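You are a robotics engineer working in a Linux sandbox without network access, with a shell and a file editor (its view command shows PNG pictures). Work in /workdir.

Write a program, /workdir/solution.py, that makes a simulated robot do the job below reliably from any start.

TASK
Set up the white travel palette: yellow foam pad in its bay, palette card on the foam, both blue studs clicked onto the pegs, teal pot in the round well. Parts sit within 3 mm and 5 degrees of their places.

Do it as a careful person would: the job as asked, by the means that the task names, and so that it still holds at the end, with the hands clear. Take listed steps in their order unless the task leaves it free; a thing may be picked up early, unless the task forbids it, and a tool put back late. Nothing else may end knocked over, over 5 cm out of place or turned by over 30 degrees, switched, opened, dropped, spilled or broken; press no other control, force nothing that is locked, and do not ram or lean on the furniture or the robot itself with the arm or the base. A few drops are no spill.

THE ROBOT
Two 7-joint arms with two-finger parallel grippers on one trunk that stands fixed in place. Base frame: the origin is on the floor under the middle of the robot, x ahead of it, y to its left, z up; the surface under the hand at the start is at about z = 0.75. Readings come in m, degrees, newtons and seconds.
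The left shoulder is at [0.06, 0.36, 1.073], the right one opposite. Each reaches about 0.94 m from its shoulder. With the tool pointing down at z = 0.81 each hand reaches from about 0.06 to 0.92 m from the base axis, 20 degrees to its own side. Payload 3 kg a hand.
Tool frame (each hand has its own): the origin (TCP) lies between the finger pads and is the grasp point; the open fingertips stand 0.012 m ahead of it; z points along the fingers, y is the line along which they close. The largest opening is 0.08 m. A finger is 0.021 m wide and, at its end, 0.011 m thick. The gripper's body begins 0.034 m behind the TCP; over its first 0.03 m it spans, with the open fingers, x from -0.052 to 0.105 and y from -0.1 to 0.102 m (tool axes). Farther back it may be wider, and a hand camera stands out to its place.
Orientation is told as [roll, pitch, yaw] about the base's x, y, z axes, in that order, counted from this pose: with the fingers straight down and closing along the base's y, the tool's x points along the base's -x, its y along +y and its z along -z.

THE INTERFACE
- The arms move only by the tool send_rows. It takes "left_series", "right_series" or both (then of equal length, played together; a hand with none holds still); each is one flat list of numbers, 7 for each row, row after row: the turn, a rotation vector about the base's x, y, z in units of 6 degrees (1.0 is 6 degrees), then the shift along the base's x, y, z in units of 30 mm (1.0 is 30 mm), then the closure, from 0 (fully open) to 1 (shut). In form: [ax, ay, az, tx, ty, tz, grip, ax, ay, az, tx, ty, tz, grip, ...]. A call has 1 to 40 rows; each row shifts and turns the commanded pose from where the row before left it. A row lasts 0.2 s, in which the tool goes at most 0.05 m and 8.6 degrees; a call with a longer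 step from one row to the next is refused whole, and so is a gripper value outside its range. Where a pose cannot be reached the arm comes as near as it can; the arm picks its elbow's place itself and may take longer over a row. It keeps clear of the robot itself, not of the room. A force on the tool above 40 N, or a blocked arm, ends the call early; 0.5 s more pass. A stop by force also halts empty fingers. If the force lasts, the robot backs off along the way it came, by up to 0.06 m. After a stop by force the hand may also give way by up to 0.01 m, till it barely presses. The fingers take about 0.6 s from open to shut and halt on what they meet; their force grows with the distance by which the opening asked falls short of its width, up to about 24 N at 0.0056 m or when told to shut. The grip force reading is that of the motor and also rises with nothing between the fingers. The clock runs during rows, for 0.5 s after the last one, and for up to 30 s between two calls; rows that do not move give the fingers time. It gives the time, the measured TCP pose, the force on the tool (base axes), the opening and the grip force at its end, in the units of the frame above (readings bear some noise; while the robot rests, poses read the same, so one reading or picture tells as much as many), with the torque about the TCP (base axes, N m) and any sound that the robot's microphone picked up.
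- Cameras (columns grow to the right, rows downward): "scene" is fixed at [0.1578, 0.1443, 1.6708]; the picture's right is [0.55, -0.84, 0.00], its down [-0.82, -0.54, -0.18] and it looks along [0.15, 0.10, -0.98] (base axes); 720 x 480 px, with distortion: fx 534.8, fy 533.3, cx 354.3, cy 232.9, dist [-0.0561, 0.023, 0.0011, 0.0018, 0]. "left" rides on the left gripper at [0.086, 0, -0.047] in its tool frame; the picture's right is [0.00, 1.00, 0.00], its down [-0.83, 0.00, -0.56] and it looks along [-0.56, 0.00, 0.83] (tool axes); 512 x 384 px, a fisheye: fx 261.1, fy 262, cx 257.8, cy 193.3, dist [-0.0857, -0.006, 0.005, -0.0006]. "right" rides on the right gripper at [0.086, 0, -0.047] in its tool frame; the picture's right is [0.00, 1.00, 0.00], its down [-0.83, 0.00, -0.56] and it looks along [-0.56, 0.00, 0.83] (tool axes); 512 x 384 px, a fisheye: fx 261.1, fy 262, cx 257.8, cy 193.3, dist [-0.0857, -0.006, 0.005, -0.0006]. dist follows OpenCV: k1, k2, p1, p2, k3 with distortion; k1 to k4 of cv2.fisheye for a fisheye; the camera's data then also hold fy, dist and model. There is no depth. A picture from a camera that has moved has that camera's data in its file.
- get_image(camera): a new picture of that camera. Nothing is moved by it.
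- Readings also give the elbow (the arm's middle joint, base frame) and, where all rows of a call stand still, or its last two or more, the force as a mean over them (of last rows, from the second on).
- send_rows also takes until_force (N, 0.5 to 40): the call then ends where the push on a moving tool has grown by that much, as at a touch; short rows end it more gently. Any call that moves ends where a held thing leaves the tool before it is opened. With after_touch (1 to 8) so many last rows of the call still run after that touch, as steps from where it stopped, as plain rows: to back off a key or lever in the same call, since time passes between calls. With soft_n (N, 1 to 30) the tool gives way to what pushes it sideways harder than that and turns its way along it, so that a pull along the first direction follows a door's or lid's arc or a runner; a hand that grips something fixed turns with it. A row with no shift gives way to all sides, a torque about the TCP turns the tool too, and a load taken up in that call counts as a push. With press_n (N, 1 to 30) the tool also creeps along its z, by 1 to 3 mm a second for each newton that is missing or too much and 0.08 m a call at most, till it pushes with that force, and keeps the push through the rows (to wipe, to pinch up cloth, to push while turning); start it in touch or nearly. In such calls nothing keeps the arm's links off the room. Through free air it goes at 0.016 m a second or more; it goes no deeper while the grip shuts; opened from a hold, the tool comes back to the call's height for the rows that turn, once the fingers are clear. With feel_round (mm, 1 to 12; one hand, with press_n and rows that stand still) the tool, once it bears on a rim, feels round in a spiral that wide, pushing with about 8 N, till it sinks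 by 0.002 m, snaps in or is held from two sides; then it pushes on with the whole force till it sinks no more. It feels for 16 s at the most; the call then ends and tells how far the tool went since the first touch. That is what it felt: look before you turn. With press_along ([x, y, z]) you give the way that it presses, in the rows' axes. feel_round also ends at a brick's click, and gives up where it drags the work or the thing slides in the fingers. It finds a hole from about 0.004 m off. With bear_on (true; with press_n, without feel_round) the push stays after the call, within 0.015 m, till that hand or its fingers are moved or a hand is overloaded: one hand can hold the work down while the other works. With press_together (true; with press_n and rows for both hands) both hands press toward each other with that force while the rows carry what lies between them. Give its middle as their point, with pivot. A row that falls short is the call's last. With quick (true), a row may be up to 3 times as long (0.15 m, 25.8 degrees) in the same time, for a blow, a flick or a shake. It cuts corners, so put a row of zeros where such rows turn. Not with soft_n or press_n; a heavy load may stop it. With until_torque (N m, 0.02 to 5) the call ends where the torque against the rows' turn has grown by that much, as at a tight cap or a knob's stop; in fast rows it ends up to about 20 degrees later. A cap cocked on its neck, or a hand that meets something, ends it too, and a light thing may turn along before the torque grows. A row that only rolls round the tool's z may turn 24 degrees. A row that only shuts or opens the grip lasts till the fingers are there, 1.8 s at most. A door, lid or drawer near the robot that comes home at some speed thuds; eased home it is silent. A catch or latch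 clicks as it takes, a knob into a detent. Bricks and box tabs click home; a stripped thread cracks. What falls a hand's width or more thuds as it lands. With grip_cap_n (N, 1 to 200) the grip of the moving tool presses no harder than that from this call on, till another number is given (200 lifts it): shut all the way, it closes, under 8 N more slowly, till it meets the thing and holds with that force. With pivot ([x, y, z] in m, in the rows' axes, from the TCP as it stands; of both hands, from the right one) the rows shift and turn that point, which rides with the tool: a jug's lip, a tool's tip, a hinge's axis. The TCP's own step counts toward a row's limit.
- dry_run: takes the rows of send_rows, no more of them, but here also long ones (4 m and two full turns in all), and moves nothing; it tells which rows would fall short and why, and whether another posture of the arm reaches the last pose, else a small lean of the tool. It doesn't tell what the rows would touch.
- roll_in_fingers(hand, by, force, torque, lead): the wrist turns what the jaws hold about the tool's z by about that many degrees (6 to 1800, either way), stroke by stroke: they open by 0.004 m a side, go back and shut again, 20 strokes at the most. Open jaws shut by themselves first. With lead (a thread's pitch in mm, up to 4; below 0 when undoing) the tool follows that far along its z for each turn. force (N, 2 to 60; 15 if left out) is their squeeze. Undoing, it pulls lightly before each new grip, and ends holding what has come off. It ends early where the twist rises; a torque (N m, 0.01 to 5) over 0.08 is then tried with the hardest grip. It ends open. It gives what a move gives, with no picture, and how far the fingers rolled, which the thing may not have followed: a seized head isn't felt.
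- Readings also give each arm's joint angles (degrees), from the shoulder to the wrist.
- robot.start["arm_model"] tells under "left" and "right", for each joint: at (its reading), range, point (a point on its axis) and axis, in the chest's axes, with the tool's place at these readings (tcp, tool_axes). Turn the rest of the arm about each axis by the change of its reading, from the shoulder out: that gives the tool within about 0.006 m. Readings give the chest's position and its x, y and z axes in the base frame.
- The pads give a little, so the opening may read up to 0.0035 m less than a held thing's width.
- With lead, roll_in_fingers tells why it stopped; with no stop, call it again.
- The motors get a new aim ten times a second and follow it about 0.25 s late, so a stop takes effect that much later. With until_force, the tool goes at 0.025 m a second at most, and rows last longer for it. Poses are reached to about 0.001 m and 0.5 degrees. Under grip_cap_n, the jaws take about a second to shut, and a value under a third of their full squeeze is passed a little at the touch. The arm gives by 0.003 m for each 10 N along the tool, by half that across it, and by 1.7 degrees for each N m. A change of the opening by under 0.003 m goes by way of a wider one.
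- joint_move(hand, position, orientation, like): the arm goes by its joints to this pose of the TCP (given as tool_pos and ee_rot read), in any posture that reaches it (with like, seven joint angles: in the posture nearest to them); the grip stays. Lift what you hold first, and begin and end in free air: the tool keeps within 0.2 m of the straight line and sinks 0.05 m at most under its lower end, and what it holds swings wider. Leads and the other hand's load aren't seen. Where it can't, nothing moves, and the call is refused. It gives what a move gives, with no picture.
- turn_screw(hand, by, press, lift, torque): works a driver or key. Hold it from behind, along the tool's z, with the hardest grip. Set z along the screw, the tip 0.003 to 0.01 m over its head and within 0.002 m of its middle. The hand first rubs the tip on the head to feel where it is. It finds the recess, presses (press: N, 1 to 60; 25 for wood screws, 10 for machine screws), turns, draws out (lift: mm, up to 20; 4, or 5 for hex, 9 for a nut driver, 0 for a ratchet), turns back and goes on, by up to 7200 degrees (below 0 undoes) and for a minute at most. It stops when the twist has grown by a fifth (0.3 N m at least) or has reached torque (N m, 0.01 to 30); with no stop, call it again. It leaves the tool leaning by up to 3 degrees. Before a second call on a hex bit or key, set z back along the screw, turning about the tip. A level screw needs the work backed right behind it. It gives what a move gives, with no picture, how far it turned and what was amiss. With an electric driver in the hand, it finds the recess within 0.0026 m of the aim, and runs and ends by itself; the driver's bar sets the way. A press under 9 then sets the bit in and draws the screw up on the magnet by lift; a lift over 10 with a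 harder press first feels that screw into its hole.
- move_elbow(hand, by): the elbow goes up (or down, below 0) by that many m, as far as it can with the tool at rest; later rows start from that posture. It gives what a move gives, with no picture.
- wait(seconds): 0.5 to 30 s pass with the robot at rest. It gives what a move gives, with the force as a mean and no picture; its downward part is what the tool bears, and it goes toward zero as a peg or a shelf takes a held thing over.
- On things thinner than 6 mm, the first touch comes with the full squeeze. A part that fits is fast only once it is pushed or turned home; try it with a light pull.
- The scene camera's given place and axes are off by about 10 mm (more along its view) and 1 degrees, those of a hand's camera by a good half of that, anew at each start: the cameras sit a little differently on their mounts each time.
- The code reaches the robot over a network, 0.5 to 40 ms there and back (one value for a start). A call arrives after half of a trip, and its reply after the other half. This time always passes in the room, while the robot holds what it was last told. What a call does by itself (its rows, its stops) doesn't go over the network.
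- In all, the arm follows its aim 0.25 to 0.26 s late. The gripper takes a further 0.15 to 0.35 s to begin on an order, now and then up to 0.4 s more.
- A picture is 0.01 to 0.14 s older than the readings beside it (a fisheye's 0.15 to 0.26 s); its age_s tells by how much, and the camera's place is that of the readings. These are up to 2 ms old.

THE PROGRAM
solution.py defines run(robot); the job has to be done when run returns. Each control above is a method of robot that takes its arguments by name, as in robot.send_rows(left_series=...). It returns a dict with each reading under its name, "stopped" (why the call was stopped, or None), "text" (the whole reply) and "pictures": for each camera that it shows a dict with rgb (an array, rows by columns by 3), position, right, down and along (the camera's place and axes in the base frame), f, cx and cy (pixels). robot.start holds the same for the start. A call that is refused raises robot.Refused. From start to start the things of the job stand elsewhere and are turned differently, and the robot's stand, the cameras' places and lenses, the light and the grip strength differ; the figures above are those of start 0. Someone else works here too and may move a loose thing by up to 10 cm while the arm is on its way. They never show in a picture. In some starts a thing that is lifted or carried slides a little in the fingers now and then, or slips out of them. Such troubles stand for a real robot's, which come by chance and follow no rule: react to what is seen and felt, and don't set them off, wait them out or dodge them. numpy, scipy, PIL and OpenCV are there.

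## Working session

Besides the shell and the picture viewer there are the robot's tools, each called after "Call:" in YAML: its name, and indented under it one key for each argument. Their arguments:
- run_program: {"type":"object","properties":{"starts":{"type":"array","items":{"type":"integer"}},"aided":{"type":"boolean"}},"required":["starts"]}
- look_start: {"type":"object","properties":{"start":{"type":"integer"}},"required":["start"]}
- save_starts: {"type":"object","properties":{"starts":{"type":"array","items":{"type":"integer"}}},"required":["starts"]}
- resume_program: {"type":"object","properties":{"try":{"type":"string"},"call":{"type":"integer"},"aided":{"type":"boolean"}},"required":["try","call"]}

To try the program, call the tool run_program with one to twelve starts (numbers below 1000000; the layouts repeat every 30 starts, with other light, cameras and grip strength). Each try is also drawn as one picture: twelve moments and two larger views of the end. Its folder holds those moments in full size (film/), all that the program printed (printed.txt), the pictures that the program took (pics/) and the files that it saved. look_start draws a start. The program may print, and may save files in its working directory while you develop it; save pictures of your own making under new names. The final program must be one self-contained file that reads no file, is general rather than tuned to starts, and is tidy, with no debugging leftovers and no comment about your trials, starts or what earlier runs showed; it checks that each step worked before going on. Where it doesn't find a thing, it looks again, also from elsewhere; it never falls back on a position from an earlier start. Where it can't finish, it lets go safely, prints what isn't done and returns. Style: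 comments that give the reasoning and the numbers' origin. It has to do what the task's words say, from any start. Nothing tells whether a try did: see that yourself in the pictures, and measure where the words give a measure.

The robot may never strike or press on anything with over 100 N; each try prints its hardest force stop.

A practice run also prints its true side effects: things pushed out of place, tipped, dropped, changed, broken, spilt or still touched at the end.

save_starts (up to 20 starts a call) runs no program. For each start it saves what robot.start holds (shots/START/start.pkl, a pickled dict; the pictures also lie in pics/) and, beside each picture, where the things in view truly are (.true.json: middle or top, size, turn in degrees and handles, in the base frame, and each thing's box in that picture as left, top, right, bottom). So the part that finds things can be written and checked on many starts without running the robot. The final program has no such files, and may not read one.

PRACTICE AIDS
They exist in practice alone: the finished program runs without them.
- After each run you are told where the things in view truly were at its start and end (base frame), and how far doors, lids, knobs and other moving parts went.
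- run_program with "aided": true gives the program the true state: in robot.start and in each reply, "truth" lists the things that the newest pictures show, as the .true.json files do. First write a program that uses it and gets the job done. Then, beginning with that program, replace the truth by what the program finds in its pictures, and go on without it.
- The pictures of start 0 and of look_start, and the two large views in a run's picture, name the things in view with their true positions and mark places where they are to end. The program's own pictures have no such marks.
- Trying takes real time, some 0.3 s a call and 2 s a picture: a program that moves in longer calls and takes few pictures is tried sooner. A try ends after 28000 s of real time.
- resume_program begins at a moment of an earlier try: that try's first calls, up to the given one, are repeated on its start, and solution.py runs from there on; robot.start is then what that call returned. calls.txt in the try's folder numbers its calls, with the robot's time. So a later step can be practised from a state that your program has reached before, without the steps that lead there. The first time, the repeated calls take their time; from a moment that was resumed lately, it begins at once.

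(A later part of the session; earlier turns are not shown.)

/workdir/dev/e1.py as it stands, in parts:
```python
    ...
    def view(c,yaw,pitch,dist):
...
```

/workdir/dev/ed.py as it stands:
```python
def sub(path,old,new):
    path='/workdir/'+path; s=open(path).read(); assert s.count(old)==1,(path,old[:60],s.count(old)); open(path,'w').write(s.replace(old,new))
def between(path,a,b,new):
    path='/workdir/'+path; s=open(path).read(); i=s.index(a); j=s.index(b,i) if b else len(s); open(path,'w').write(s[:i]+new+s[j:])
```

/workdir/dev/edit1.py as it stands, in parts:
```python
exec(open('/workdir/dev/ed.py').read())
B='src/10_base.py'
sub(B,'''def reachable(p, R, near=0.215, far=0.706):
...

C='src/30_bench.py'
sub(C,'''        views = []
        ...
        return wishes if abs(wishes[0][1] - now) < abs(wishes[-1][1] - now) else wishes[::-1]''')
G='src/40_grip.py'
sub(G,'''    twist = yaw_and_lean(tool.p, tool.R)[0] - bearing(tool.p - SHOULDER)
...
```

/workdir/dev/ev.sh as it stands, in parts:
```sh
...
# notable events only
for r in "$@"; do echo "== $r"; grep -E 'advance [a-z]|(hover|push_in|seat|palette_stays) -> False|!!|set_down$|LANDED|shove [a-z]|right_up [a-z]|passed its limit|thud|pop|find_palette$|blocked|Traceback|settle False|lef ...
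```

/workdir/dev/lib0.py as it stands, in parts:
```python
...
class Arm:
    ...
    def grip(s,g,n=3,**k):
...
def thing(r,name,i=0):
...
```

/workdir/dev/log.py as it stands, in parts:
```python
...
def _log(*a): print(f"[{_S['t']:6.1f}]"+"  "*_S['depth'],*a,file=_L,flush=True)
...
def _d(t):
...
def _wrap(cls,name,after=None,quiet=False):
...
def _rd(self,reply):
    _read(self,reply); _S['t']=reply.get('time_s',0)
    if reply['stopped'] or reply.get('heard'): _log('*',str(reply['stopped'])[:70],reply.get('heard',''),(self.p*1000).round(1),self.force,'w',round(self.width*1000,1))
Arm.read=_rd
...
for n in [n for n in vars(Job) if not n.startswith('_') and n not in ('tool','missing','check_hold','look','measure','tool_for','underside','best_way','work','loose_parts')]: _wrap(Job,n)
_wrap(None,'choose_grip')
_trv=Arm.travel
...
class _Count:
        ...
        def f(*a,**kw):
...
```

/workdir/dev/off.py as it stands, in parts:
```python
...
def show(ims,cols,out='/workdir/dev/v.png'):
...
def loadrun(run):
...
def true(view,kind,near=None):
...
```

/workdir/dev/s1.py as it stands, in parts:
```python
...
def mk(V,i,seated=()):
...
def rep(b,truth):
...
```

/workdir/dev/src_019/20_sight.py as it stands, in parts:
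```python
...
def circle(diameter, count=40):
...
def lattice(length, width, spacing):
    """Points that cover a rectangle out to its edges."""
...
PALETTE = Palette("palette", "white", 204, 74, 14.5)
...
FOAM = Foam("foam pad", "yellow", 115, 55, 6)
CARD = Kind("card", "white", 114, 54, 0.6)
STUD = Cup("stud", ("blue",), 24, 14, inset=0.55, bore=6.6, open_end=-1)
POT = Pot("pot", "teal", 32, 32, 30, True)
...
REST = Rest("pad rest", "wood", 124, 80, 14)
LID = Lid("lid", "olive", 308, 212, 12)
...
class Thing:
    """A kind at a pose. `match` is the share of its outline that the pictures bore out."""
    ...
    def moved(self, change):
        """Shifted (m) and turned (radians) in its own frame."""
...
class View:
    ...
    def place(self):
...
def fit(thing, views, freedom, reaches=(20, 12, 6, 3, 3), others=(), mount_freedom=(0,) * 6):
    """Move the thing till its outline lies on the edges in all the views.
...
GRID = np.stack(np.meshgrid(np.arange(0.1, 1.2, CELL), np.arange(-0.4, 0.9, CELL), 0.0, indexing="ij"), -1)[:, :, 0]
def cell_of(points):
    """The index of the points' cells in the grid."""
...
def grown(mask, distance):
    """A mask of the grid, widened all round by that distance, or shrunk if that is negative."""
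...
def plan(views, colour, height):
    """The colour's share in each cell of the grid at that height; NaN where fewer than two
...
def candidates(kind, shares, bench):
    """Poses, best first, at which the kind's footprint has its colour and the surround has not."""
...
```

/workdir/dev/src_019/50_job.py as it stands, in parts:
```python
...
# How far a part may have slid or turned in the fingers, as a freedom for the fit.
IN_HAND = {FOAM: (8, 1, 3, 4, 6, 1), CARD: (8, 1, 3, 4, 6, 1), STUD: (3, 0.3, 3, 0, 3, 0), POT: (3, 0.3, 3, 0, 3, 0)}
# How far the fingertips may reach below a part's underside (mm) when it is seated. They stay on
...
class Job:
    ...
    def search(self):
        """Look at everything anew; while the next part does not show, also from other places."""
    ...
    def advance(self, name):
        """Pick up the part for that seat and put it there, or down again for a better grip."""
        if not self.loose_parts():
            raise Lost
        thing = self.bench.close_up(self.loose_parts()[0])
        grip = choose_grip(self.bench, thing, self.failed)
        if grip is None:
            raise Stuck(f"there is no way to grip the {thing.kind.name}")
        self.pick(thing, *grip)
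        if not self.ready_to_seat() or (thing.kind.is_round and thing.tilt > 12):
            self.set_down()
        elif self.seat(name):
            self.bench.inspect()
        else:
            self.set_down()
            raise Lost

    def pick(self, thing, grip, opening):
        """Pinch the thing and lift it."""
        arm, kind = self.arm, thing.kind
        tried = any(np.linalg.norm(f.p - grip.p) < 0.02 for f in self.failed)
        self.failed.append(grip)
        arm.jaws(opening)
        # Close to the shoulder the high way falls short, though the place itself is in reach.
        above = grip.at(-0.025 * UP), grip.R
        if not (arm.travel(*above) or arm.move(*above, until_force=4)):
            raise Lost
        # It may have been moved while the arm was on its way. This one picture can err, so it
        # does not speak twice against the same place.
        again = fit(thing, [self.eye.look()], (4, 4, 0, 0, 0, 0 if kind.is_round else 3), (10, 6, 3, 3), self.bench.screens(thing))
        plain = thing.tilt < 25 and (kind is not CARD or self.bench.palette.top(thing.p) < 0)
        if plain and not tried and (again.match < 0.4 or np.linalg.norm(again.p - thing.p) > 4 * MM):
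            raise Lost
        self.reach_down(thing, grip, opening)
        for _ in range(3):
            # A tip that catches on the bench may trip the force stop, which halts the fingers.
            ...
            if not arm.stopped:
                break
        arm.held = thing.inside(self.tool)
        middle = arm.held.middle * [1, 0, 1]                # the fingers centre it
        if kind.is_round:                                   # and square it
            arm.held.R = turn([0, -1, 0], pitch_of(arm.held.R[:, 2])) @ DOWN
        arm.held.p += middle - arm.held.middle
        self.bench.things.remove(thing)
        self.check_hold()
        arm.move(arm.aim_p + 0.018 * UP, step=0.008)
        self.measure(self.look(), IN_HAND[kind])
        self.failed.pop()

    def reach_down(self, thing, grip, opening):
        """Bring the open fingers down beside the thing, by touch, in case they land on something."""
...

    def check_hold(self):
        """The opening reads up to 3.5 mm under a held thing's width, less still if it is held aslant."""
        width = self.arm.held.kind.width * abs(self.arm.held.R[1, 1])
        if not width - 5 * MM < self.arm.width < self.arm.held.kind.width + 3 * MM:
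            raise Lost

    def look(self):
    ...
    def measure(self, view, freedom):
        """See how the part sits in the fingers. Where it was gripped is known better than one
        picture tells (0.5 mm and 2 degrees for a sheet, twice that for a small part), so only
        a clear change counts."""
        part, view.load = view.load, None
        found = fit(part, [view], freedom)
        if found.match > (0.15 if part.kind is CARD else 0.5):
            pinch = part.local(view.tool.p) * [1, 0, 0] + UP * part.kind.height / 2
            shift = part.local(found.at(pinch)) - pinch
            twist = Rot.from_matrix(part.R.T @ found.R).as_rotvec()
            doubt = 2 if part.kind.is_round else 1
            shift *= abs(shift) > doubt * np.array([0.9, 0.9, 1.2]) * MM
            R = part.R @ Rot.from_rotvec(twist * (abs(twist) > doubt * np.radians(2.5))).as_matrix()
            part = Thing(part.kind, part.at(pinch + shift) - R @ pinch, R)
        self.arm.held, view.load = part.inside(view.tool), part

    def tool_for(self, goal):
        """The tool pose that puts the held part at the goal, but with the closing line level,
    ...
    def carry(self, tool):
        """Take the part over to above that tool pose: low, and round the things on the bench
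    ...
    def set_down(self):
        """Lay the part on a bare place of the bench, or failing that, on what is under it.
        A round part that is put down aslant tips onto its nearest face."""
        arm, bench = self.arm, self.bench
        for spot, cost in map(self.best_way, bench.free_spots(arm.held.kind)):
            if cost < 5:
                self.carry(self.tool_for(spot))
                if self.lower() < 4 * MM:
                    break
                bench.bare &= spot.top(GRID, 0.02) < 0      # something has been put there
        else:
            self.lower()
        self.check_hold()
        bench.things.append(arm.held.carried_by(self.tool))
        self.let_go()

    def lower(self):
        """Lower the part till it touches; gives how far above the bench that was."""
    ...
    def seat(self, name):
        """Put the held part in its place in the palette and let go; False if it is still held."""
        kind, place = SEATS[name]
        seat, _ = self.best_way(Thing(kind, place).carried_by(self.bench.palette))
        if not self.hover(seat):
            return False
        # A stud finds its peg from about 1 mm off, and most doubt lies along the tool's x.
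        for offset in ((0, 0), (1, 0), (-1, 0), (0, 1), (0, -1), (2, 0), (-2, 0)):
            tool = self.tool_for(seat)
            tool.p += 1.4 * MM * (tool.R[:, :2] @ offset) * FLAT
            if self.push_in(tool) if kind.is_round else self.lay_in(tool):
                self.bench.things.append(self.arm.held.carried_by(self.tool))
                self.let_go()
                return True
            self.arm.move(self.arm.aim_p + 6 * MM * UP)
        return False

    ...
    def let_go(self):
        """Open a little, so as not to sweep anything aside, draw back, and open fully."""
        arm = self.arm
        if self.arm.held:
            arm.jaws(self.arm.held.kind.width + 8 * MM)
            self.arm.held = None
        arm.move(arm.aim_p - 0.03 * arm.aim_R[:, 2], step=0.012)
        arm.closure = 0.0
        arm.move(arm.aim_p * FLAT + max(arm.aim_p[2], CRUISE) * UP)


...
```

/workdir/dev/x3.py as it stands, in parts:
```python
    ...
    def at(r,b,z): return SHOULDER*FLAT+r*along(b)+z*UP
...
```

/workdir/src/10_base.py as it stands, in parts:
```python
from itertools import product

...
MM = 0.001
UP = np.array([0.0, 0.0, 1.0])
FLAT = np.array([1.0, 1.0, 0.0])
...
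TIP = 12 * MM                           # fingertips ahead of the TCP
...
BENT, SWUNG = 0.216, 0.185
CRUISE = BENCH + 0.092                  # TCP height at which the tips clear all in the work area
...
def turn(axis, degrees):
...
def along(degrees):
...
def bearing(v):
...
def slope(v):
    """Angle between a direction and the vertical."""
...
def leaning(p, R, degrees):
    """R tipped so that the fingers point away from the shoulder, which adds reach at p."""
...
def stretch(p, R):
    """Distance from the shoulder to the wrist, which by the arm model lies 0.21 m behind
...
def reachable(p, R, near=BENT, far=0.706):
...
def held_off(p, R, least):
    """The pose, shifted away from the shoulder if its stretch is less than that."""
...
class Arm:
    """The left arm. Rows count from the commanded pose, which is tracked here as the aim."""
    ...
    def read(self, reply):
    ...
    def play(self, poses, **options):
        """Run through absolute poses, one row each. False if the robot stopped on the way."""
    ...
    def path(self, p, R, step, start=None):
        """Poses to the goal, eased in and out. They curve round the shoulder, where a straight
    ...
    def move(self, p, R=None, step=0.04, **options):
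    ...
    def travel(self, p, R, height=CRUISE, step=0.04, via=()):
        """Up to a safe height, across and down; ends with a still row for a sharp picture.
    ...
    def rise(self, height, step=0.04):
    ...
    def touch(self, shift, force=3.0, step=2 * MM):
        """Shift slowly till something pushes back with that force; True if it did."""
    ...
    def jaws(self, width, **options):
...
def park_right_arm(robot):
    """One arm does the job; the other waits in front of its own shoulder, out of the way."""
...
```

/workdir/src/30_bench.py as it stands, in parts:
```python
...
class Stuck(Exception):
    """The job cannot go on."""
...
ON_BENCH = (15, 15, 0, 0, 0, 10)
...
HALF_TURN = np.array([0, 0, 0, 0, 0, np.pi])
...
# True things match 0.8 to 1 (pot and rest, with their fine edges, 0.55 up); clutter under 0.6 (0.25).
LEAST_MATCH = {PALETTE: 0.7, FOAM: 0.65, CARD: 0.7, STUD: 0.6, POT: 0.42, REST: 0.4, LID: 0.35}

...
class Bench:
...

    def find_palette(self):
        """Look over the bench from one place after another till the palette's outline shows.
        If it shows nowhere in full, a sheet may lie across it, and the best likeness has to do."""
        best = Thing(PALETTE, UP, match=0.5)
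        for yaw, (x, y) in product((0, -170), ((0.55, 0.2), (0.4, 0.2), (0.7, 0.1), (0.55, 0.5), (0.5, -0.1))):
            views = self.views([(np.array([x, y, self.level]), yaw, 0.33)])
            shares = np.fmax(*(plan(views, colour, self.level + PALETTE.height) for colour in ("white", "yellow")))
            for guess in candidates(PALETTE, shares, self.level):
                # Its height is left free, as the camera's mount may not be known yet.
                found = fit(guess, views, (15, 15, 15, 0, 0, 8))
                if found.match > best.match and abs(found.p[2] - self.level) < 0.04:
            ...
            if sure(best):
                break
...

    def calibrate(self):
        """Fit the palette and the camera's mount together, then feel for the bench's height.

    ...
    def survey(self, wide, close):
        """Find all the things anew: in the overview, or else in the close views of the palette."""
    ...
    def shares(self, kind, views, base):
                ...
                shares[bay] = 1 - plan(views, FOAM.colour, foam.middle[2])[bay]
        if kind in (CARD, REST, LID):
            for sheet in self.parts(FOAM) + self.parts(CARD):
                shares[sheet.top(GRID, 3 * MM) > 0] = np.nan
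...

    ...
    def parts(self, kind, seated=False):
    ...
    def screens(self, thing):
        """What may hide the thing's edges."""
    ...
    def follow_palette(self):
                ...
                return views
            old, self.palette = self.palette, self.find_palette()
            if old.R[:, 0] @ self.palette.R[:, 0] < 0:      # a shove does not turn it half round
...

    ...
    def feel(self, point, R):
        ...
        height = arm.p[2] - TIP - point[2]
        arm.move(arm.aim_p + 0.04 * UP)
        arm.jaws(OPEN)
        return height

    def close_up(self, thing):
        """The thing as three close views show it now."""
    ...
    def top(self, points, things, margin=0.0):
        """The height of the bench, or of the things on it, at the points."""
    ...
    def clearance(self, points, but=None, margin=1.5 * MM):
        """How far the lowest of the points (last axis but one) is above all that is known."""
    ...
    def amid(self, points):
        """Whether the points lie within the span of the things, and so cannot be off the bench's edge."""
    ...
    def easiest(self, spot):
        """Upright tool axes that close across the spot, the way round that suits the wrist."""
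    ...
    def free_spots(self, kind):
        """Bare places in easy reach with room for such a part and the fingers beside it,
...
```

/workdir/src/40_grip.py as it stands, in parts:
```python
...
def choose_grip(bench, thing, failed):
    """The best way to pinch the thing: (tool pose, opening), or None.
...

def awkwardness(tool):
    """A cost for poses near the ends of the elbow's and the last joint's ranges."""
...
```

View /workdir/dev/v.png

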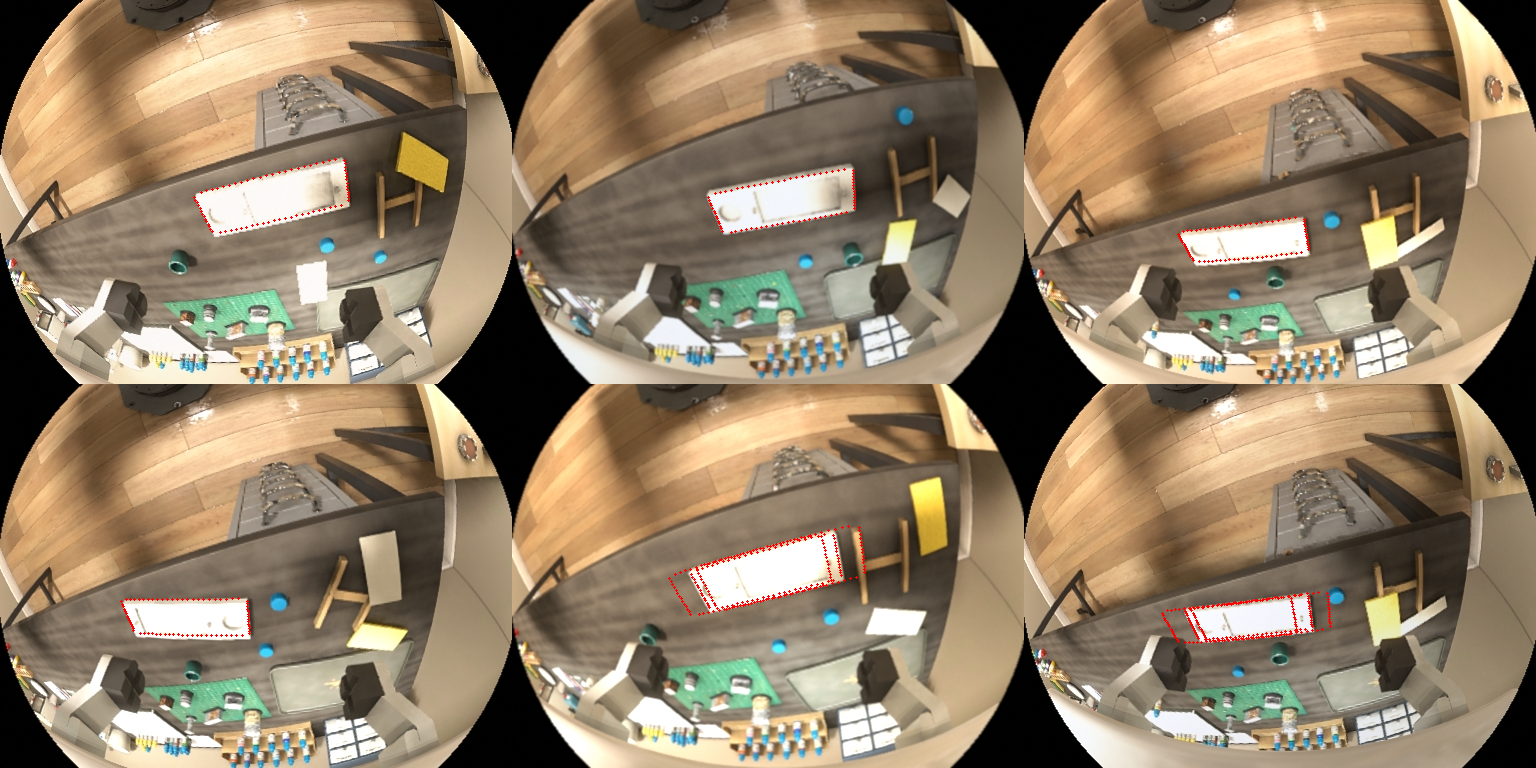

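```bash
cd /workdir && cat > dev/edit2.py <<'E'
exec(open('/workdir/dev/ed.py').read())
C='src/30_bench.py'
between(C,'    def find_palette(self):','    def calibrate(self):','''    def find_palette(self, around=None):
        """Look over the bench from one place after another, or round one place from all sides,
        till the palette's whole outline shows: three of its sides also fit on the big wet
        palette. If a sheet lies across it, the best likeness has to do."""
        if around is None:
            wishes = product((0, -90), ((0.55, 0.2), (0.4, 0.25), (0.7, 0.1), (0.55, 0.5), (0.5, -0.1)))
        else:
            wishes = product((0, -90, -170), [around[:2]])
        best, whole = None, len(PALETTE.outline[0])
        for yaw, (x, y) in wishes:
            views = self.views([(np.array([x, y, self.level]), yaw, 0.33)])
            shares = np.fmax(*(plan(views, colour, self.level + PALETTE.height) for colour in ("white", "yellow")))
            for guess in candidates(PALETTE, shares, self.level):
                # Its height is left free, as the camera's mount may not be known yet.
                found = fit(guess, views, (15, 15, 15, 0, 0, 8))
                likely = abs(found.p[2] - self.level) < 0.03 and (around is None or np.linalg.norm(found.p - around) < 0.16)
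                if likely and found.evidence > (best.evidence if best else 0.4 * whole):
                    best = found
            if best and best.evidence > 0.77 * whole:
                break
        if best is None:
            raise Stuck("the palette is not to be seen")
        return Thing(PALETTE, best.p * FLAT + self.level * UP, best.R)

''')
sub(C,"self.palette, self.find_palette()","self.palette, self.find_palette(self.palette.p)")
sub(C,"LEAST_MATCH = {PALETTE: 0.7, FOAM","LEAST_MATCH = {FOAM")
E
python3 dev/edit2.py; cat > dev/a5.py <<'E'
exec(open('/workdir/dev/s1.py').read().split("if __name__")[0])
import os
for d in sorted(glob.glob('/workdir/runs/01[5-9]_start*'))+sorted(glob.glob('/workdir/runs/021*')):
    run=os.path.basename(d)
    if run in('019_start119',): continue
    V=loadrun(run); k=next(i for i in range(len(V)) if V[i].place[2]<.95)
    wide=V[k+4:k+10]; b=mk(V,k+1); b.survey(wide,V[k:k+4])
    t=[true(v,REST) for v in wide]; t=next((x for x in t if x),None)
    sh=np.where(grown(b.hull,5*MM),b.shares(REST,wide,0.),0)
    cs=candidates(REST,sh,b.level)
    o=[f"{'TRUE' if t and np.linalg.norm((c.p-t.p)[:2])<.02 else ''} s{c.match:.2f} m{fit(c,wide,ON_BENCH,(8,5,3),b.screens(c)).match:.2f}" for c in cs]
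    print(run,len(b.parts(REST)),len(b.parts(LID)),' | '.join(o),flush=True)
E
time python3 dev/a5.py
```

```text
015_start20 1 1 TRUE s0.45 m0.78 |  s0.29 m0.02
015_start36 1 1 TRUE s0.61 m0.92 |  s0.33 m0.11 |  s0.32 m0.16 |  s0.32 m0.14
015_start39 1 1 TRUE s0.50 m0.86 |  s0.31 m0.12 |  s0.31 m0.11 |  s0.30 m0.30
015_start44 1 1 TRUE s0.63 m0.91 |  s0.36 m0.12 |  s0.33 m0.04 |  s0.33 m0.07
016_start60 1 1 TRUE s0.62 m0.84 |  s0.36 m0.04 |  s0.32 m0.18 |  s0.31 m0.21
016_start61 1 1 TRUE s0.60 m0.92 |  s0.37 m0.15 |  s0.35 m0.18 |  s0.35 m0.14
016_start62 1 1 TRUE s0.50 m0.89 |  s0.38 m0.02 |  s0.37 m0.15 |  s0.33 m0.05
016_start63 1 1 TRUE s0.63 m0.90 |  s0.35 m0.09 |  s0.34 m0.05 |  s0.33 m0.15
016_start65 1 1 TRUE s0.70 m0.92 |  s0.39 m0.00 |  s0.36 m0.12 |  s0.36 m0.12
016_start68 1 1 TRUE s0.71 m0.91 |  s0.38 m0.05 |  s0.36 m0.20 |  s0.35 m0.03
017_start20 1 1 TRUE s0.45 m0.80 |  s0.29 m0.03
017_start39 1 1 TRUE s0.48 m0.88 |  s0.30 m0.09 |  s0.30 m0.13 |  s0.29 m0.01
017_start44 1 1 TRUE s0.64 m0.91 |  s0.36 m0.18 |  s0.33 m0.07 |  s0.33 m0.09
017_start68 1 1 TRUE s0.71 m0.92 |  s0.40 m0.06 |  s0.36 m0.06 |  s0.36 m0.15
018_start20 1 1 TRUE s0.45 m0.82 |  s0.30 m0.03
018_start39 1 1 TRUE s0.50 m0.90 |  s0.30 m0.28 |  s0.30 m0.14 |  s0.29 m0.42
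018_start44 1 1 TRUE s0.63 m0.91 |  s0.37 m0.16 |  s0.33 m0.09 |  s0.33 m0.08
019_start103 1 1 TRUE s0.62 m0.76 |  s0.35 m0.15 |  s0.33 m0.09 |  s0.33 m0.16
019_start106 1 1  s0.37 m0.06 | TRUE s0.35 m0.91 |  s0.33 m0.05 |  s0.33 m0.20
019_start115 1 1 TRUE s0.64 m0.90 |  s0.39 m0.00 |  s0.36 m0.05 |  s0.31 m0.01
019_start116 1 1 TRUE s0.64 m0.70 |  s0.35 m0.16 |  s0.35 m0.20 |  s0.30 m0.03
019_start90 1 1 TRUE s0.60 m0.82 |  s0.36 m0.19 |  s0.35 m0.16 |  s0.33 m0.13
019_start91 1 1 TRUE s0.60 m0.90 |  s0.37 m0.08 |  s0.35 m0.21 |  s0.34 m0.08
019_start92 1 1 TRUE s0.52 m0.69 |  s0.34 m0.20 |  s0.33 m0.17 |  s0.32 m0.08
019_start93 1 1 TRUE s0.61 m0.90 |  s0.33 m0.04 |  s0.32 m0.24 |  s0.31 m0.24
019_start97 1 1  s0.41 m0.03 |  s0.35 m0.08 | TRUE s0.33 m0.87 |  s0.33 m0.13
021_start122 1 1 TRUE s0.51 m0.87 |  s0.37 m0.16 |  s0.33 m0.05 |  s0.30 m0.24
021_start127 0 1  s0.35 m0.00 |  s0.35 m0.00 |  s0.35 m0.05 |  s0.34 m0.17
021_start136 1 1  s0.36 m0.02 | TRUE s0.35 m0.91 |  s0.33 m0.05 |  s0.33 m0.15
021_start138 1 1 TRUE s0.52 m0.78 |  s0.35 m0.12 |  s0.34 m0.17 |  s0.34 m0.07
real	4m14.286s
user	4m7.555s
sys	0m8.451s
```

```bash
cd /workdir && cat > dev/a6.py <<'E'
exec(open('/workdir/dev/s1.py').read().split("if __name__")[0])
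ims=[]
for run in ('021_start127','019_start97'):
    V=loadrun(run); k=next(i for i in range(len(V)) if V[i].place[2]<.95)
    wide=V[k+4:k+10]; b=mk(V,k+1); b.survey(wide,V[k:k+4])
    t=[true(v,REST) for v in wide]; t=next((x for x in t if x),None)
    sh=np.where(grown(b.hull,5*MM),b.shares(REST,wide,0.),0)
    cs=candidates(REST,sh,b.level)
    im=np.uint8(np.repeat(np.nan_to_num(sh,nan=.4)[...,None],3,2)*255).copy()
    for c in cs:
        i,j=cell_of(c.p); cv2.circle(im,(int(j),int(i)),3,(255,0,0),-1)
    i,j=cell_of(t.p); cv2.circle(im,(int(j),int(i)),3,(0,255,0),-1)
    ims.append(cv2.resize(im[180:],None,fx=1.5,fy=1.5))
show(ims,2)
E
python3 dev/a6.py
```

```text
(no output)
```

View /workdir/dev/v.png

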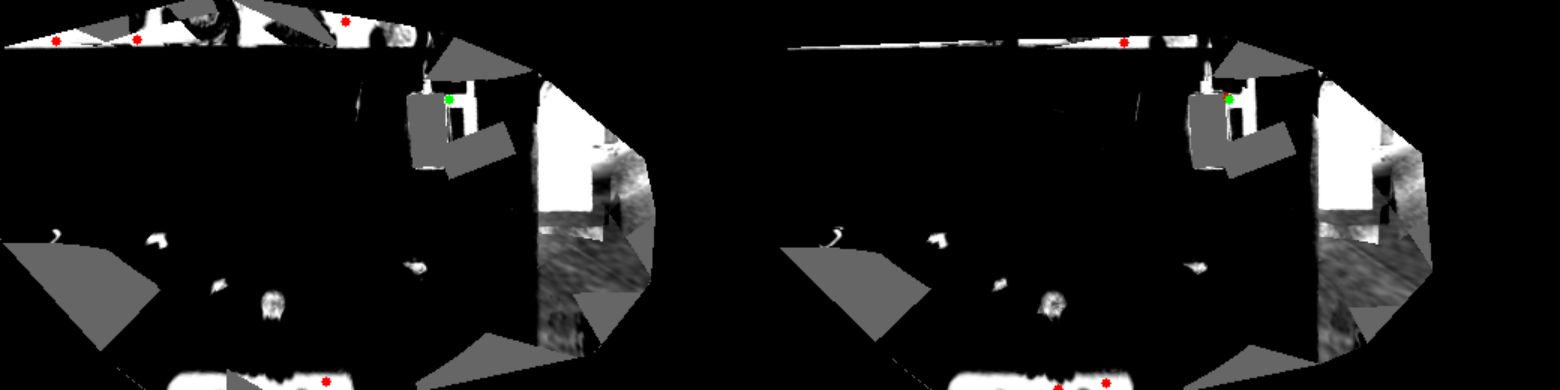

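```bash
cd /workdir && cat > dev/edit3.py <<'E'
exec(open('/workdir/dev/ed.py').read())
C='src/30_bench.py'
sub(C,'''        if kind in (CARD, REST, LID):
''','''        if kind is REST:                # its rails are narrow, unlike the wood of floor and shelves
            shares[grown(grown(shares > 0.5, -12 * MM), 30 * MM)] = 0
        if kind in (CARD, REST, LID):
''')
sub(C,"REST: 0.4, LID","REST: 0.5, LID")
sub(C,"        arm.move(arm.aim_p + 0.04 * UP)\n","        arm.rise(0.04)\n")

J='src/50_job.py'
sub(J,'''IN_HAND = {FOAM: (8, 1, 3, 4, 6, 1), CARD: (8, 1, 3, 4, 6, 1), STUD: (3, 0.3, 3, 0, 3, 0), POT: (3, 0.3, 3, 0, 3, 0)}''',
'''# One picture cannot tell a small part's shift from its distance, and it is its weight that makes it slide.
IN_HAND = {FOAM: (8, 1, 3, 4, 6, 1), CARD: (8, 1, 3, 4, 6, 1), STUD: (0, 0, 5, 0, 0, 0), POT: (0, 0, 5, 0, 0, 0)}''')
sub(J,'''        if grip is None:
            raise Stuck(f"there is no way to grip the {thing.kind.name}")
''','''        misses = sum(np.linalg.norm(f.p - thing.p) < 0.07 for f in self.failed)
        if not thing.kind.is_round and (grip is None or misses > 2):
            self.failed.clear()
            return self.drag(thing)
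        if grip is None:
            raise Stuck(f"there is no way to grip the {thing.kind.name}")
''')
sub(J,'''        # Close to the shoulder the high way falls short, though the place itself is in reach.
        above = grip.at(-0.025 * UP), grip.R
        if not (arm.travel(*above) or arm.move(*above, until_force=4)):
            raise Lost
''','''        if not arm.travel(*held_off(grip.at(-0.025 * UP), grip.R, min(stretch(grip.p, grip.R), BENT))):
            raise Lost
''')
sub(J,"        arm.move(arm.aim_p + 0.018 * UP, step=0.008)\n","        arm.rise(0.018, step=0.008)\n")
sub(J,"        self.failed.pop()\n","        self.failed.clear()\n")
sub(J,'''    def check_hold(self):''','''    def drag(self, thing):
        """Where a sheet cannot be pinched as it lies, press two fingertips on it and draw it into the open."""
        arm = self.arm
        press, shift = choose_drag(self.bench, thing)
        arm.jaws(0.02)
        if not (arm.travel(press.at(-0.025 * UP), press.R) and arm.touch(press.p - arm.p - 0.01 * UP)):
            raise Lost
        arm.move(arm.aim_p + shift, step=4 * MM, press_n=3)
        arm.aim_p = arm.p
        thing.p += shift
        self.let_go()

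    def check_hold(self):''')
between(J,'''        part, view.load = view.load, None''','''            pinch = ''','''        part, view.load = view.load, None
        slides = (0, 7 * MM, 14 * MM) if part.kind.is_round else (0,)
        found = max((fit(Thing(part.kind, part.p - slide * UP, part.R), [view], freedom) for slide in slides), key=lambda t: t.match)
        if found.match > {CARD: 0.15, POT: 0.3}.get(part.kind, 0.5):
''')
between(J,'''        for spot, cost in map(self.best_way''','''        self.check_hold()
        bench.things.append''','''        spots = (spot for spot, cost in map(self.best_way, bench.free_spots(arm.held.kind)) if cost < 5)
        for spot in islice(spots, 2):
            self.carry(self.tool_for(spot))
            self.measure(self.look(), IN_HAND[spot.kind])
            if self.lower() < 4 * MM:
                break
            bench.bare &= spot.top(GRID, 0.02) < 0          # something may have been put there
        else:
            self.lower()
''')
sub('src/10_base.py',"from itertools import product","from itertools import islice, product")
sub(J,"            self.arm.move(self.arm.aim_p + 6 * MM * UP)\n","""            self.arm.rise(6 * MM)
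            self.measure(self.look(), IN_HAND[kind])
""")
sub(J,"        arm.move(arm.aim_p * FLAT + max(arm.aim_p[2], CRUISE) * UP)","        arm.move(*held_off(arm.aim_p * FLAT + max(arm.aim_p[2], CRUISE) * UP, arm.aim_R, BENT))")
sub(J,"        arm.move(arm.aim_p - 0.03 * arm.aim_R[:, 2], step=0.012)","        arm.move(*held_off(arm.aim_p - 0.03 * arm.aim_R[:, 2], arm.aim_R, stretch(arm.aim_p, arm.aim_R) - 3 * MM), step=0.012)")
G='src/40_grip.py'
sub(G,'''def awkwardness(tool):''','''def choose_drag(bench, thing):
    """How to draw a sheet to where the fingers have room beside it: the tool pose that presses on
    it, toward its lower side, and the shift that meets the least on the way."""
    kind = thing.kind
    downhill = thing.R[2, :2] * [kind.length, kind.width] / -0.02
    point = thing.at([*np.clip(downhill, -1, 1) * [0.02, 0.01], kind.height])
    level = Thing(kind, thing.p * FLAT + bench.level * UP, turn(UP, bearing(thing.R[:, 0])))
    R = bench.easiest(level.moved(HALF_TURN / 2))
    press = next((Thing(None, point - TIP * axes[:, 2], axes) for axes in (leaning(point, R, lean) for lean in (0, 10, 20, 30))
                  if reachable(point - 0.04 * axes[:, 2], axes, SWUNG, 0.70)), None)
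    if press is None:
        raise Stuck(f"the {kind.name} is out of reach")
    face = thing.at(lattice(kind.length, kind.width, 5 * MM))[:, None]
    room = np.vstack([level.at(lattice(kind.length, kind.width, 5 * MM)), level.at(lattice(0.04, kind.width + 0.04, 4 * MM))])[:, None]

    def cost(shift):
        in_the_way = np.mean([bench.clearance(face + share * shift, thing, 0) < -1.5 * MM for share in np.linspace(0.1, 1, 7)])
        in_the_end = np.mean(bench.clearance(room + shift, thing) < -0.1 * MM)
        able = bench.amid(room[:, 0] + shift) and reachable(press.p + shift, press.R, far=0.70)
        return 100 * in_the_way + 30 * in_the_end + np.linalg.norm(shift) / 0.1 + 100 * (not able)

    return press, min((distance * along(yaw) for distance in (0.015, 0.03, 0.05, 0.08, 0.11) for yaw in range(0, 360, 15)), key=cost)


def awkwardness(tool):''')
E
python3 dev/edit3.py && dev/build.sh dev/log.py && python3 - <<'E'
exec(open('/workdir/dev/s1.py').read().split("if __name__")[0])
for run in ('021_start127','019_start97','019_start106','019_start92'):
    V=loadrun(run); k=next(i for i in range(len(V)) if V[i].place[2]<.95)
    wide=V[k+4:k+10]; b=mk(V,k+1); b.survey(wide,V[k:k+4]); print(run,rep(b,wide))
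    for t in b.parts(FOAM)+b.parts(CARD):
        t0=time.time(); p,s=choose_drag(b,t); print('  ',t.kind.name,t.p*1000,'press',p.p*1000,round(slope(p.R[:,2])),'shift',s*1000,round(time.time()-t0,1))
E
```

```text
021_start127 foam m0.99 e1.0 t2/1 | card m1.00 e0.5 t15/15 | stud m0.90 e0.3 | stud m0.82 e0.8 | pot m0.79 e0.8 t6/0 | lid m0.62 e1.5
   foam pad [766.22 312.72 764.42] press [765.44 311.49 782.38] 0 shift [ -3.88 -14.49   0.  ] 1.5
   card [799.22 392.77 757.38] press [806.21 393.32 768.22] 0 shift [-7.5  12.99  0.  ] 1.5
019_start97 foam m0.98 e1.6 t1/1 | card m1.00 e1.2 t14/15 | stud m0.93 e1.0 | stud m0.88 e2.3 | pot m0.73 e1.0 | lid m0.61 e2.4
   foam pad [766.57 313.44 762.51] press [767.8 313.4 780.5] 0 shift [ -3.88 -14.49   0.  ] 1.0
   card [799.05 393.29 756.53] press [805.84 394.28 767.4 ] 0 shift [-10.61  10.61   0.  ] 1.0
019_start106 foam m1.00 e1.0 t18/18 | card m1.00 e0.3 t13/13 | stud m0.88 e0.6 t6/0 | stud m0.86 e0.6 | pot m0.72 e1.3 | lid m0.59 e1.1
   foam pad [718.13 334.32 763.59] press [713.13 345.47 778.4 ] 0 shift [-7.5  12.99  0.  ] 1.4
   card [833.09 365.25 757.8 ] press [826.98 362.28 768.97] 0 shift [-35.36  35.36   0.  ] 1.1
019_start92 foam m0.96 e0.5 | card m0.99 e0.5 | stud m0.93 e0.9 | stud m0.79 e1.3 t11/0 | pot m0.85 e1.6 t9/0 | lid m0.64 e1.0
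   foam pad [685.7  392.39 763.89] press [686.38 391.27 781.87] 0 shift [25.98 15.    0.  ] 1.5
   card [739.85 293.22 750.17] press [739.9  293.1  762.77] 0 shift [ -0. -30.   0.] 1.0
```

```bash
cd /workdir && sed -i 's/shares\[grown(grown(shares > 0.5, -12 \* MM), 30 \* MM)\] = 0/shares[grown(grown(shares > 0.5, -12 * MM), 15 * MM)] = 0/' src/30_bench.py && sed -i "s/for run in ('021_start127','019_start97'):/for run in ('021_start127','019_start106'):/; s/    im=np.uint8/    print([(round(c.match,2),round(fit(c,wide,ON_BENCH,(8,5,3),b.screens(c)).match,2)) for c in cs]); im=np.uint8/" dev/a6.py && python3 dev/a6.py
```

```text
[(np.float32(0.3), np.float64(0.0))]
[]
```

View /workdir/dev/v.png

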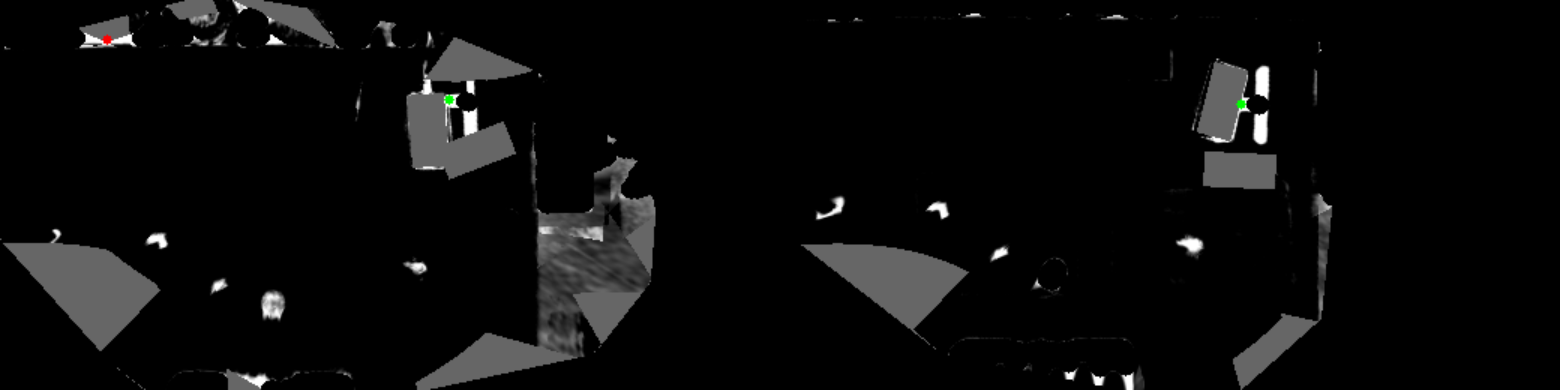

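```bash
cd /workdir && sed -i 's/shares\[grown(grown(shares > 0.5, -12 \* MM), 15 \* MM)\] = 0/shares[grown(grown(shares > 0.5, -18 * MM), 25 * MM)] = 0/' src/30_bench.py && python3 dev/a6.py && cat > dev/x4.py <<'E'


def experiment(robot):
    """drag tests and pinches with press_n"""
    park_right_arm(robot); job=Job(robot); b,arm=job.bench,job.arm; b.calibrate()
    out=open('res.txt','w')
    def P(*a): print(*a,file=out,flush=True)
    def look(kind):
        for _ in range(2):
            try: return b.close_up(b.parts(kind)[0])
            except (Lost,IndexError): job.search()
    for kind in (FOAM,CARD,CARD):
        thing=look(kind); p0=thing.p.copy(); P('before',_d(thing))
        press,shift=choose_drag(b,thing)
        try: job.drag(thing)
        except Lost: P('lost'); job.let_go()
        thing=look(kind); P(' wanted',(shift*1000).round(),'got',((thing.p-p0)*1000).round(),_d(thing))
    todo=[3,2,4,3,2,4,3,2,4,3,2,4,3,2,4]
    for rnd in range(4):
        if not todo: break
        thing=look(CARD); g=choose_grip(b,thing,[])
        if g is None: P('no grip'); break
        grip,opening=g; P('card',_d(thing),'|',_d(grip),'roll',round(np.degrees(np.arcsin(grip.R[2,1])),1),'pitch',round(np.degrees(np.arcsin(grip.R[2,0])),1))
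        arm.jaws(opening); arm.travel(grip.at(-0.025*UP),grip.R)
        while todo:
            n=todo.pop(0)
            try: job.reach_down(thing,grip,opening)
            except Lost: P('lost'); break
            z0=arm.p[2]
            arm.play([(arm.aim_p,arm.aim_R)]*4,press_n=n)
            f1=arm.force.copy(); z1=arm.p[2]
            arm.jaws(0,grip_cap_n=10,press_n=n); w=arm.width; f2=arm.force.copy(); z2=arm.p[2]; st=arm.stopped
            arm.aim_p=arm.p
            arm.move(arm.aim_p+(n*.3+1.5)*MM*UP); w2=arm.width
            P(f'n{n} z0 {z0*1000:.1f} z1 {z1*1000:.1f} f1 {f1[2]:.1f} -> w{w*1000:.1f} z{z2*1000:.1f} f{f2[2]:.1f} up z{arm.p[2]*1000:.1f} w{w2*1000:.1f}',str(st)[:60] if st else '')
            arm.jaws(opening,grip_cap_n=200); arm.move(arm.aim_p-0.005*arm.aim_R[:,2])
            if w2<0.049: break
        job.let_go()
E
python3 - <<'E'
exec(open('/workdir/dev/ed.py').read())
sub('dev/log.py',"""    if reply['stopped'] or reply.get('heard'):""","""    if 'out of reach' in reply['text']: _log('SHORT',[l for l in reply['text'].split('\\n') if 'out of reach' in l][0][60:170],(self.p*1000).round(1),'st',round(stretch(self.p,self.R),3),reply['left_joint angles'])
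    if reply['stopped'] or reply.get('heard'):""")
sub('dev/log.py',"_wrap(None,'choose_grip')","_wrap(None,'choose_grip'); _wrap(None,'choose_drag')\n_re=Arm.right_elbow\ndef _relb(s):\n    if abs(s.swing)>60: _log('ELBOW',s.swing)\n    _re(s)\nArm.right_elbow=_relb")
sub('dev/ev.sh',"|shove [a-z]|","|drag [a-z]|SHORT|ELBOW|")
E
dev/build.sh dev/x4.py dev/log.py
```

```text
[(np.float32(0.33), np.float64(0.83)), (np.float32(0.3), np.float64(0.1)), (np.float32(0.3), np.float64(0.0))]
[(np.float32(0.35), np.float64(0.91))]
```

Call:
run_program:
  starts: [122,127,136,116]
  aided: true

```text
start 122: the program ran to its end; ended at 3 s after 1 calls; force stops 0; side effects: none; picture: runs/023_start122/film.png
truly, at the start (base frame, m): travel palette middle [0.598, 0.113, 0.761], turned -108.0 degrees; yellow foam pad middle [0.686, 0.392, 0.767], turned -45.0 degrees; palette card middle [0.74, 0.293, 0.75], turned 88.0 degrees; teal water pot middle [0.652, -0.04, 0.765], turned -63.0 degrees; blue press stud middle [0.637, 0.425, 0.757], turned 3.0 degrees; blue press stud middle [0.706, 0.015, 0.757], turned -67.0 degrees; round battlement middle [0.44, 0.578, 0.749], turned 0.0 degrees; pad rest middle [0.65, 0.342, 0.757], turned -90.0 degrees; model barrel middle [0.828, -0.062, 0.77], turned -90.0 degrees; model altar middle [0.865, 0.04, 0.766], turned -118.0 degrees; blue capped turret middle [0.364, 0.64, 0.761], turned 0.0 degrees; short castle wall middle [0.442, 0.678, 0.761], turned 94.0 degrees; model crate middle [0.85, -0.135, 0.767], turned -78.0 degrees; work mat middle [0.895, -0.04, 0.751], turned -90.0 degrees; model wall middle [0.925, -0.038, 0.77], turned -66.0 degrees; model tower middle [0.955, 0.055, 0.788], turned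 -90.0 degrees
truly, at the end (base frame, m): travel palette middle [0.598, 0.113, 0.761], turned -108.0 degrees; yellow foam pad middle [0.686, 0.392, 0.767], turned -45.0 degrees; palette card middle [0.74, 0.293, 0.75], turned 88.0 degrees; teal water pot middle [0.652, -0.04, 0.765], turned -63.0 degrees; blue press stud middle [0.637, 0.425, 0.757], turned 3.0 degrees; blue press stud middle [0.706, 0.015, 0.757], turned -67.0 degrees; round battlement middle [0.44, 0.578, 0.749], turned 0.0 degrees; pad rest middle [0.65, 0.342, 0.757], turned -90.0 degrees; blue capped turret middle [0.364, 0.64, 0.761], turned 0.0 degrees; short castle wall middle [0.442, 0.678, 0.761], turned 94.0 degrees; gate pier middle [0.368, 0.71, 0.767], turned 7.0 degrees
,height,step,via)
  File "solution.py", line 173, in travel
    stops = [(self.aim_p, self.aim_R)] * (self.aim_p[2] < height) + list(via) + [(p, R)] * (p[2] < height)
            ~~~~~~~~~~~~~~~~~~~~~~~~~~~^~~~~~~~~~~~~~~~~~~~~~~~~~
TypeError: can't multiply sequence by non-int of type 'numpy.bool'

pictures 0 robot s 0.0 real s 2

start 127: the program ran to its end; ended at 3 s after 1 calls; force stops 0; side effects: none; picture: runs/023_start127/film.png
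truly, at the start (base frame, m): travel palette middle [0.697, 0.094, 0.761], turned -98.0 degrees; yellow foam pad middle [0.767, 0.313, 0.767], turned -176.0 degrees; palette card middle [0.799, 0.393, 0.758], turned -69.0 degrees; teal water pot middle [0.785, 0.119, 0.765], turned 112.0 degrees; blue press stud middle [0.691, 0.24, 0.757], turned 98.0 degrees; blue press stud middle [0.831, 0.012, 0.757], turned -137.0 degrees; pad rest middle [0.715, 0.347, 0.757], turned -89.0 degrees; round battlement middle [0.54, 0.578, 0.749], turned 0.0 degrees; model barrel middle [0.928, -0.062, 0.77], turned -90.0 degrees; blue capped turret middle [0.464, 0.64, 0.761], turned 0.0 degrees; model crate middle [0.95, -0.135, 0.767], turned -78.0 degrees
truly, at the end (base frame, m): travel palette middle [0.697, 0.094, 0.761], turned -98.0 degrees; yellow foam pad middle [0.767, 0.313, 0.767], turned -176.0 degrees; palette card middle [0.799, 0.393, 0.758], turned -69.0 degrees; teal water pot middle [0.785, 0.119, 0.765], turned 112.0 degrees; blue press stud middle [0.691, 0.24, 0.757], turned 98.0 degrees; blue press stud middle [0.831, 0.012, 0.757], turned -137.0 degrees; pad rest middle [0.715, 0.347, 0.757], turned -89.0 degrees; round battlement middle [0.54, 0.578, 0.749], turned 0.0 degrees; blue capped turret middle [0.464, 0.64, 0.761], turned 0.0 degrees
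,height,step,via)
  File "solution.py", line 173, in travel
    stops = [(self.aim_p, self.aim_R)] * (self.aim_p[2] < height) + list(via) + [(p, R)] * (p[2] < height)
            ~~~~~~~~~~~~~~~~~~~~~~~~~~~^~~~~~~~~~~~~~~~~~~~~~~~~~
TypeError: can't multiply sequence by non-int of type 'numpy.bool'

pictures 0 robot s 0.0 real s 2

start 136: the program ran to its end; ended at 3 s after 1 calls; force stops 0; side effects: none; picture: runs/023_start136/film.png
truly, at the start (base frame, m): travel palette middle [0.642, 0.147, 0.761], turned -90.0 degrees; yellow foam pad middle [0.718, 0.336, 0.767], turned -14.0 degrees; palette card middle [0.833, 0.365, 0.758], turned -93.0 degrees; teal water pot middle [0.776, 0.23, 0.765], turned -139.0 degrees; blue press stud middle [0.623, 0.38, 0.757], turned -136.0 degrees; blue press stud middle [0.732, 0.059, 0.757], turned -120.0 degrees; round battlement middle [0.49, 0.578, 0.749], turned 0.0 degrees; blue capped turret middle [0.414, 0.64, 0.761], turned 0.0 degrees
truly, at the end (base frame, m): travel palette middle [0.642, 0.147, 0.761], turned -90.0 degrees; yellow foam pad middle [0.718, 0.336, 0.767], turned -14.0 degrees; palette card middle [0.833, 0.365, 0.758], turned -93.0 degrees; teal water pot middle [0.776, 0.23, 0.765], turned -139.0 degrees; blue press stud middle [0.623, 0.38, 0.757], turned -136.0 degrees; blue press stud middle [0.732, 0.059, 0.757], turned -120.0 degrees; round battlement middle [0.49, 0.578, 0.749], turned 0.0 degrees; blue capped turret middle [0.414, 0.64, 0.761], turned 0.0 degrees
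,height,step,via)
  File "solution.py", line 173, in travel
    stops = [(self.aim_p, self.aim_R)] * (self.aim_p[2] < height) + list(via) + [(p, R)] * (p[2] < height)
            ~~~~~~~~~~~~~~~~~~~~~~~~~~~^~~~~~~~~~~~~~~~~~~~~~~~~~
TypeError: can't multiply sequence by non-int of type 'numpy.bool'

pictures 0 robot s 0.0 real s 2

start 116: the program ran to its end; ended at 3 s after 1 calls; force stops 0; side effects: none; picture: runs/023_start116/film.png
truly, at the start (base frame, m): travel palette middle [0.634, 0.202, 0.761], turned -92.0 degrees; yellow foam pad middle [0.637, 0.434, 0.766], turned -125.0 degrees; palette card middle [0.847, 0.22, 0.758], turned -7.0 degrees; teal water pot middle [0.705, 0.013, 0.765], turned 3.0 degrees; blue press stud middle [0.748, 0.26, 0.757], turned 15.0 degrees; blue press stud middle [0.821, 0.357, 0.757], turned -158.0 degrees; pad rest middle [0.7, 0.392, 0.757], turned -90.0 degrees; round battlement middle [0.49, 0.628, 0.749], turned 0.0 degrees
truly, at the end (base frame, m): travel palette middle [0.634, 0.202, 0.761], turned -92.0 degrees; yellow foam pad middle [0.637, 0.434, 0.766], turned -125.0 degrees; palette card middle [0.847, 0.22, 0.758], turned -7.0 degrees; teal water pot middle [0.705, 0.013, 0.765], turned 3.0 degrees; blue press stud middle [0.748, 0.26, 0.757], turned 15.0 degrees; blue press stud middle [0.821, 0.357, 0.757], turned -158.0 degrees; pad rest middle [0.7, 0.392, 0.757], turned -90.0 degrees; round battlement middle [0.49, 0.628, 0.749], turned 0.0 degrees
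,height,step,via)
  File "solution.py", line 173, in travel
    stops = [(self.aim_p, self.aim_R)] * (self.aim_p[2] < height) + list(via) + [(p, R)] * (p[2] < height)
            ~~~~~~~~~~~~~~~~~~~~~~~~~~~^~~~~~~~~~~~~~~~~~~~~~~~~~
TypeError: can't multiply sequence by non-int of type 'numpy.bool'

pictures 0 robot s 0.0 real s 2
```

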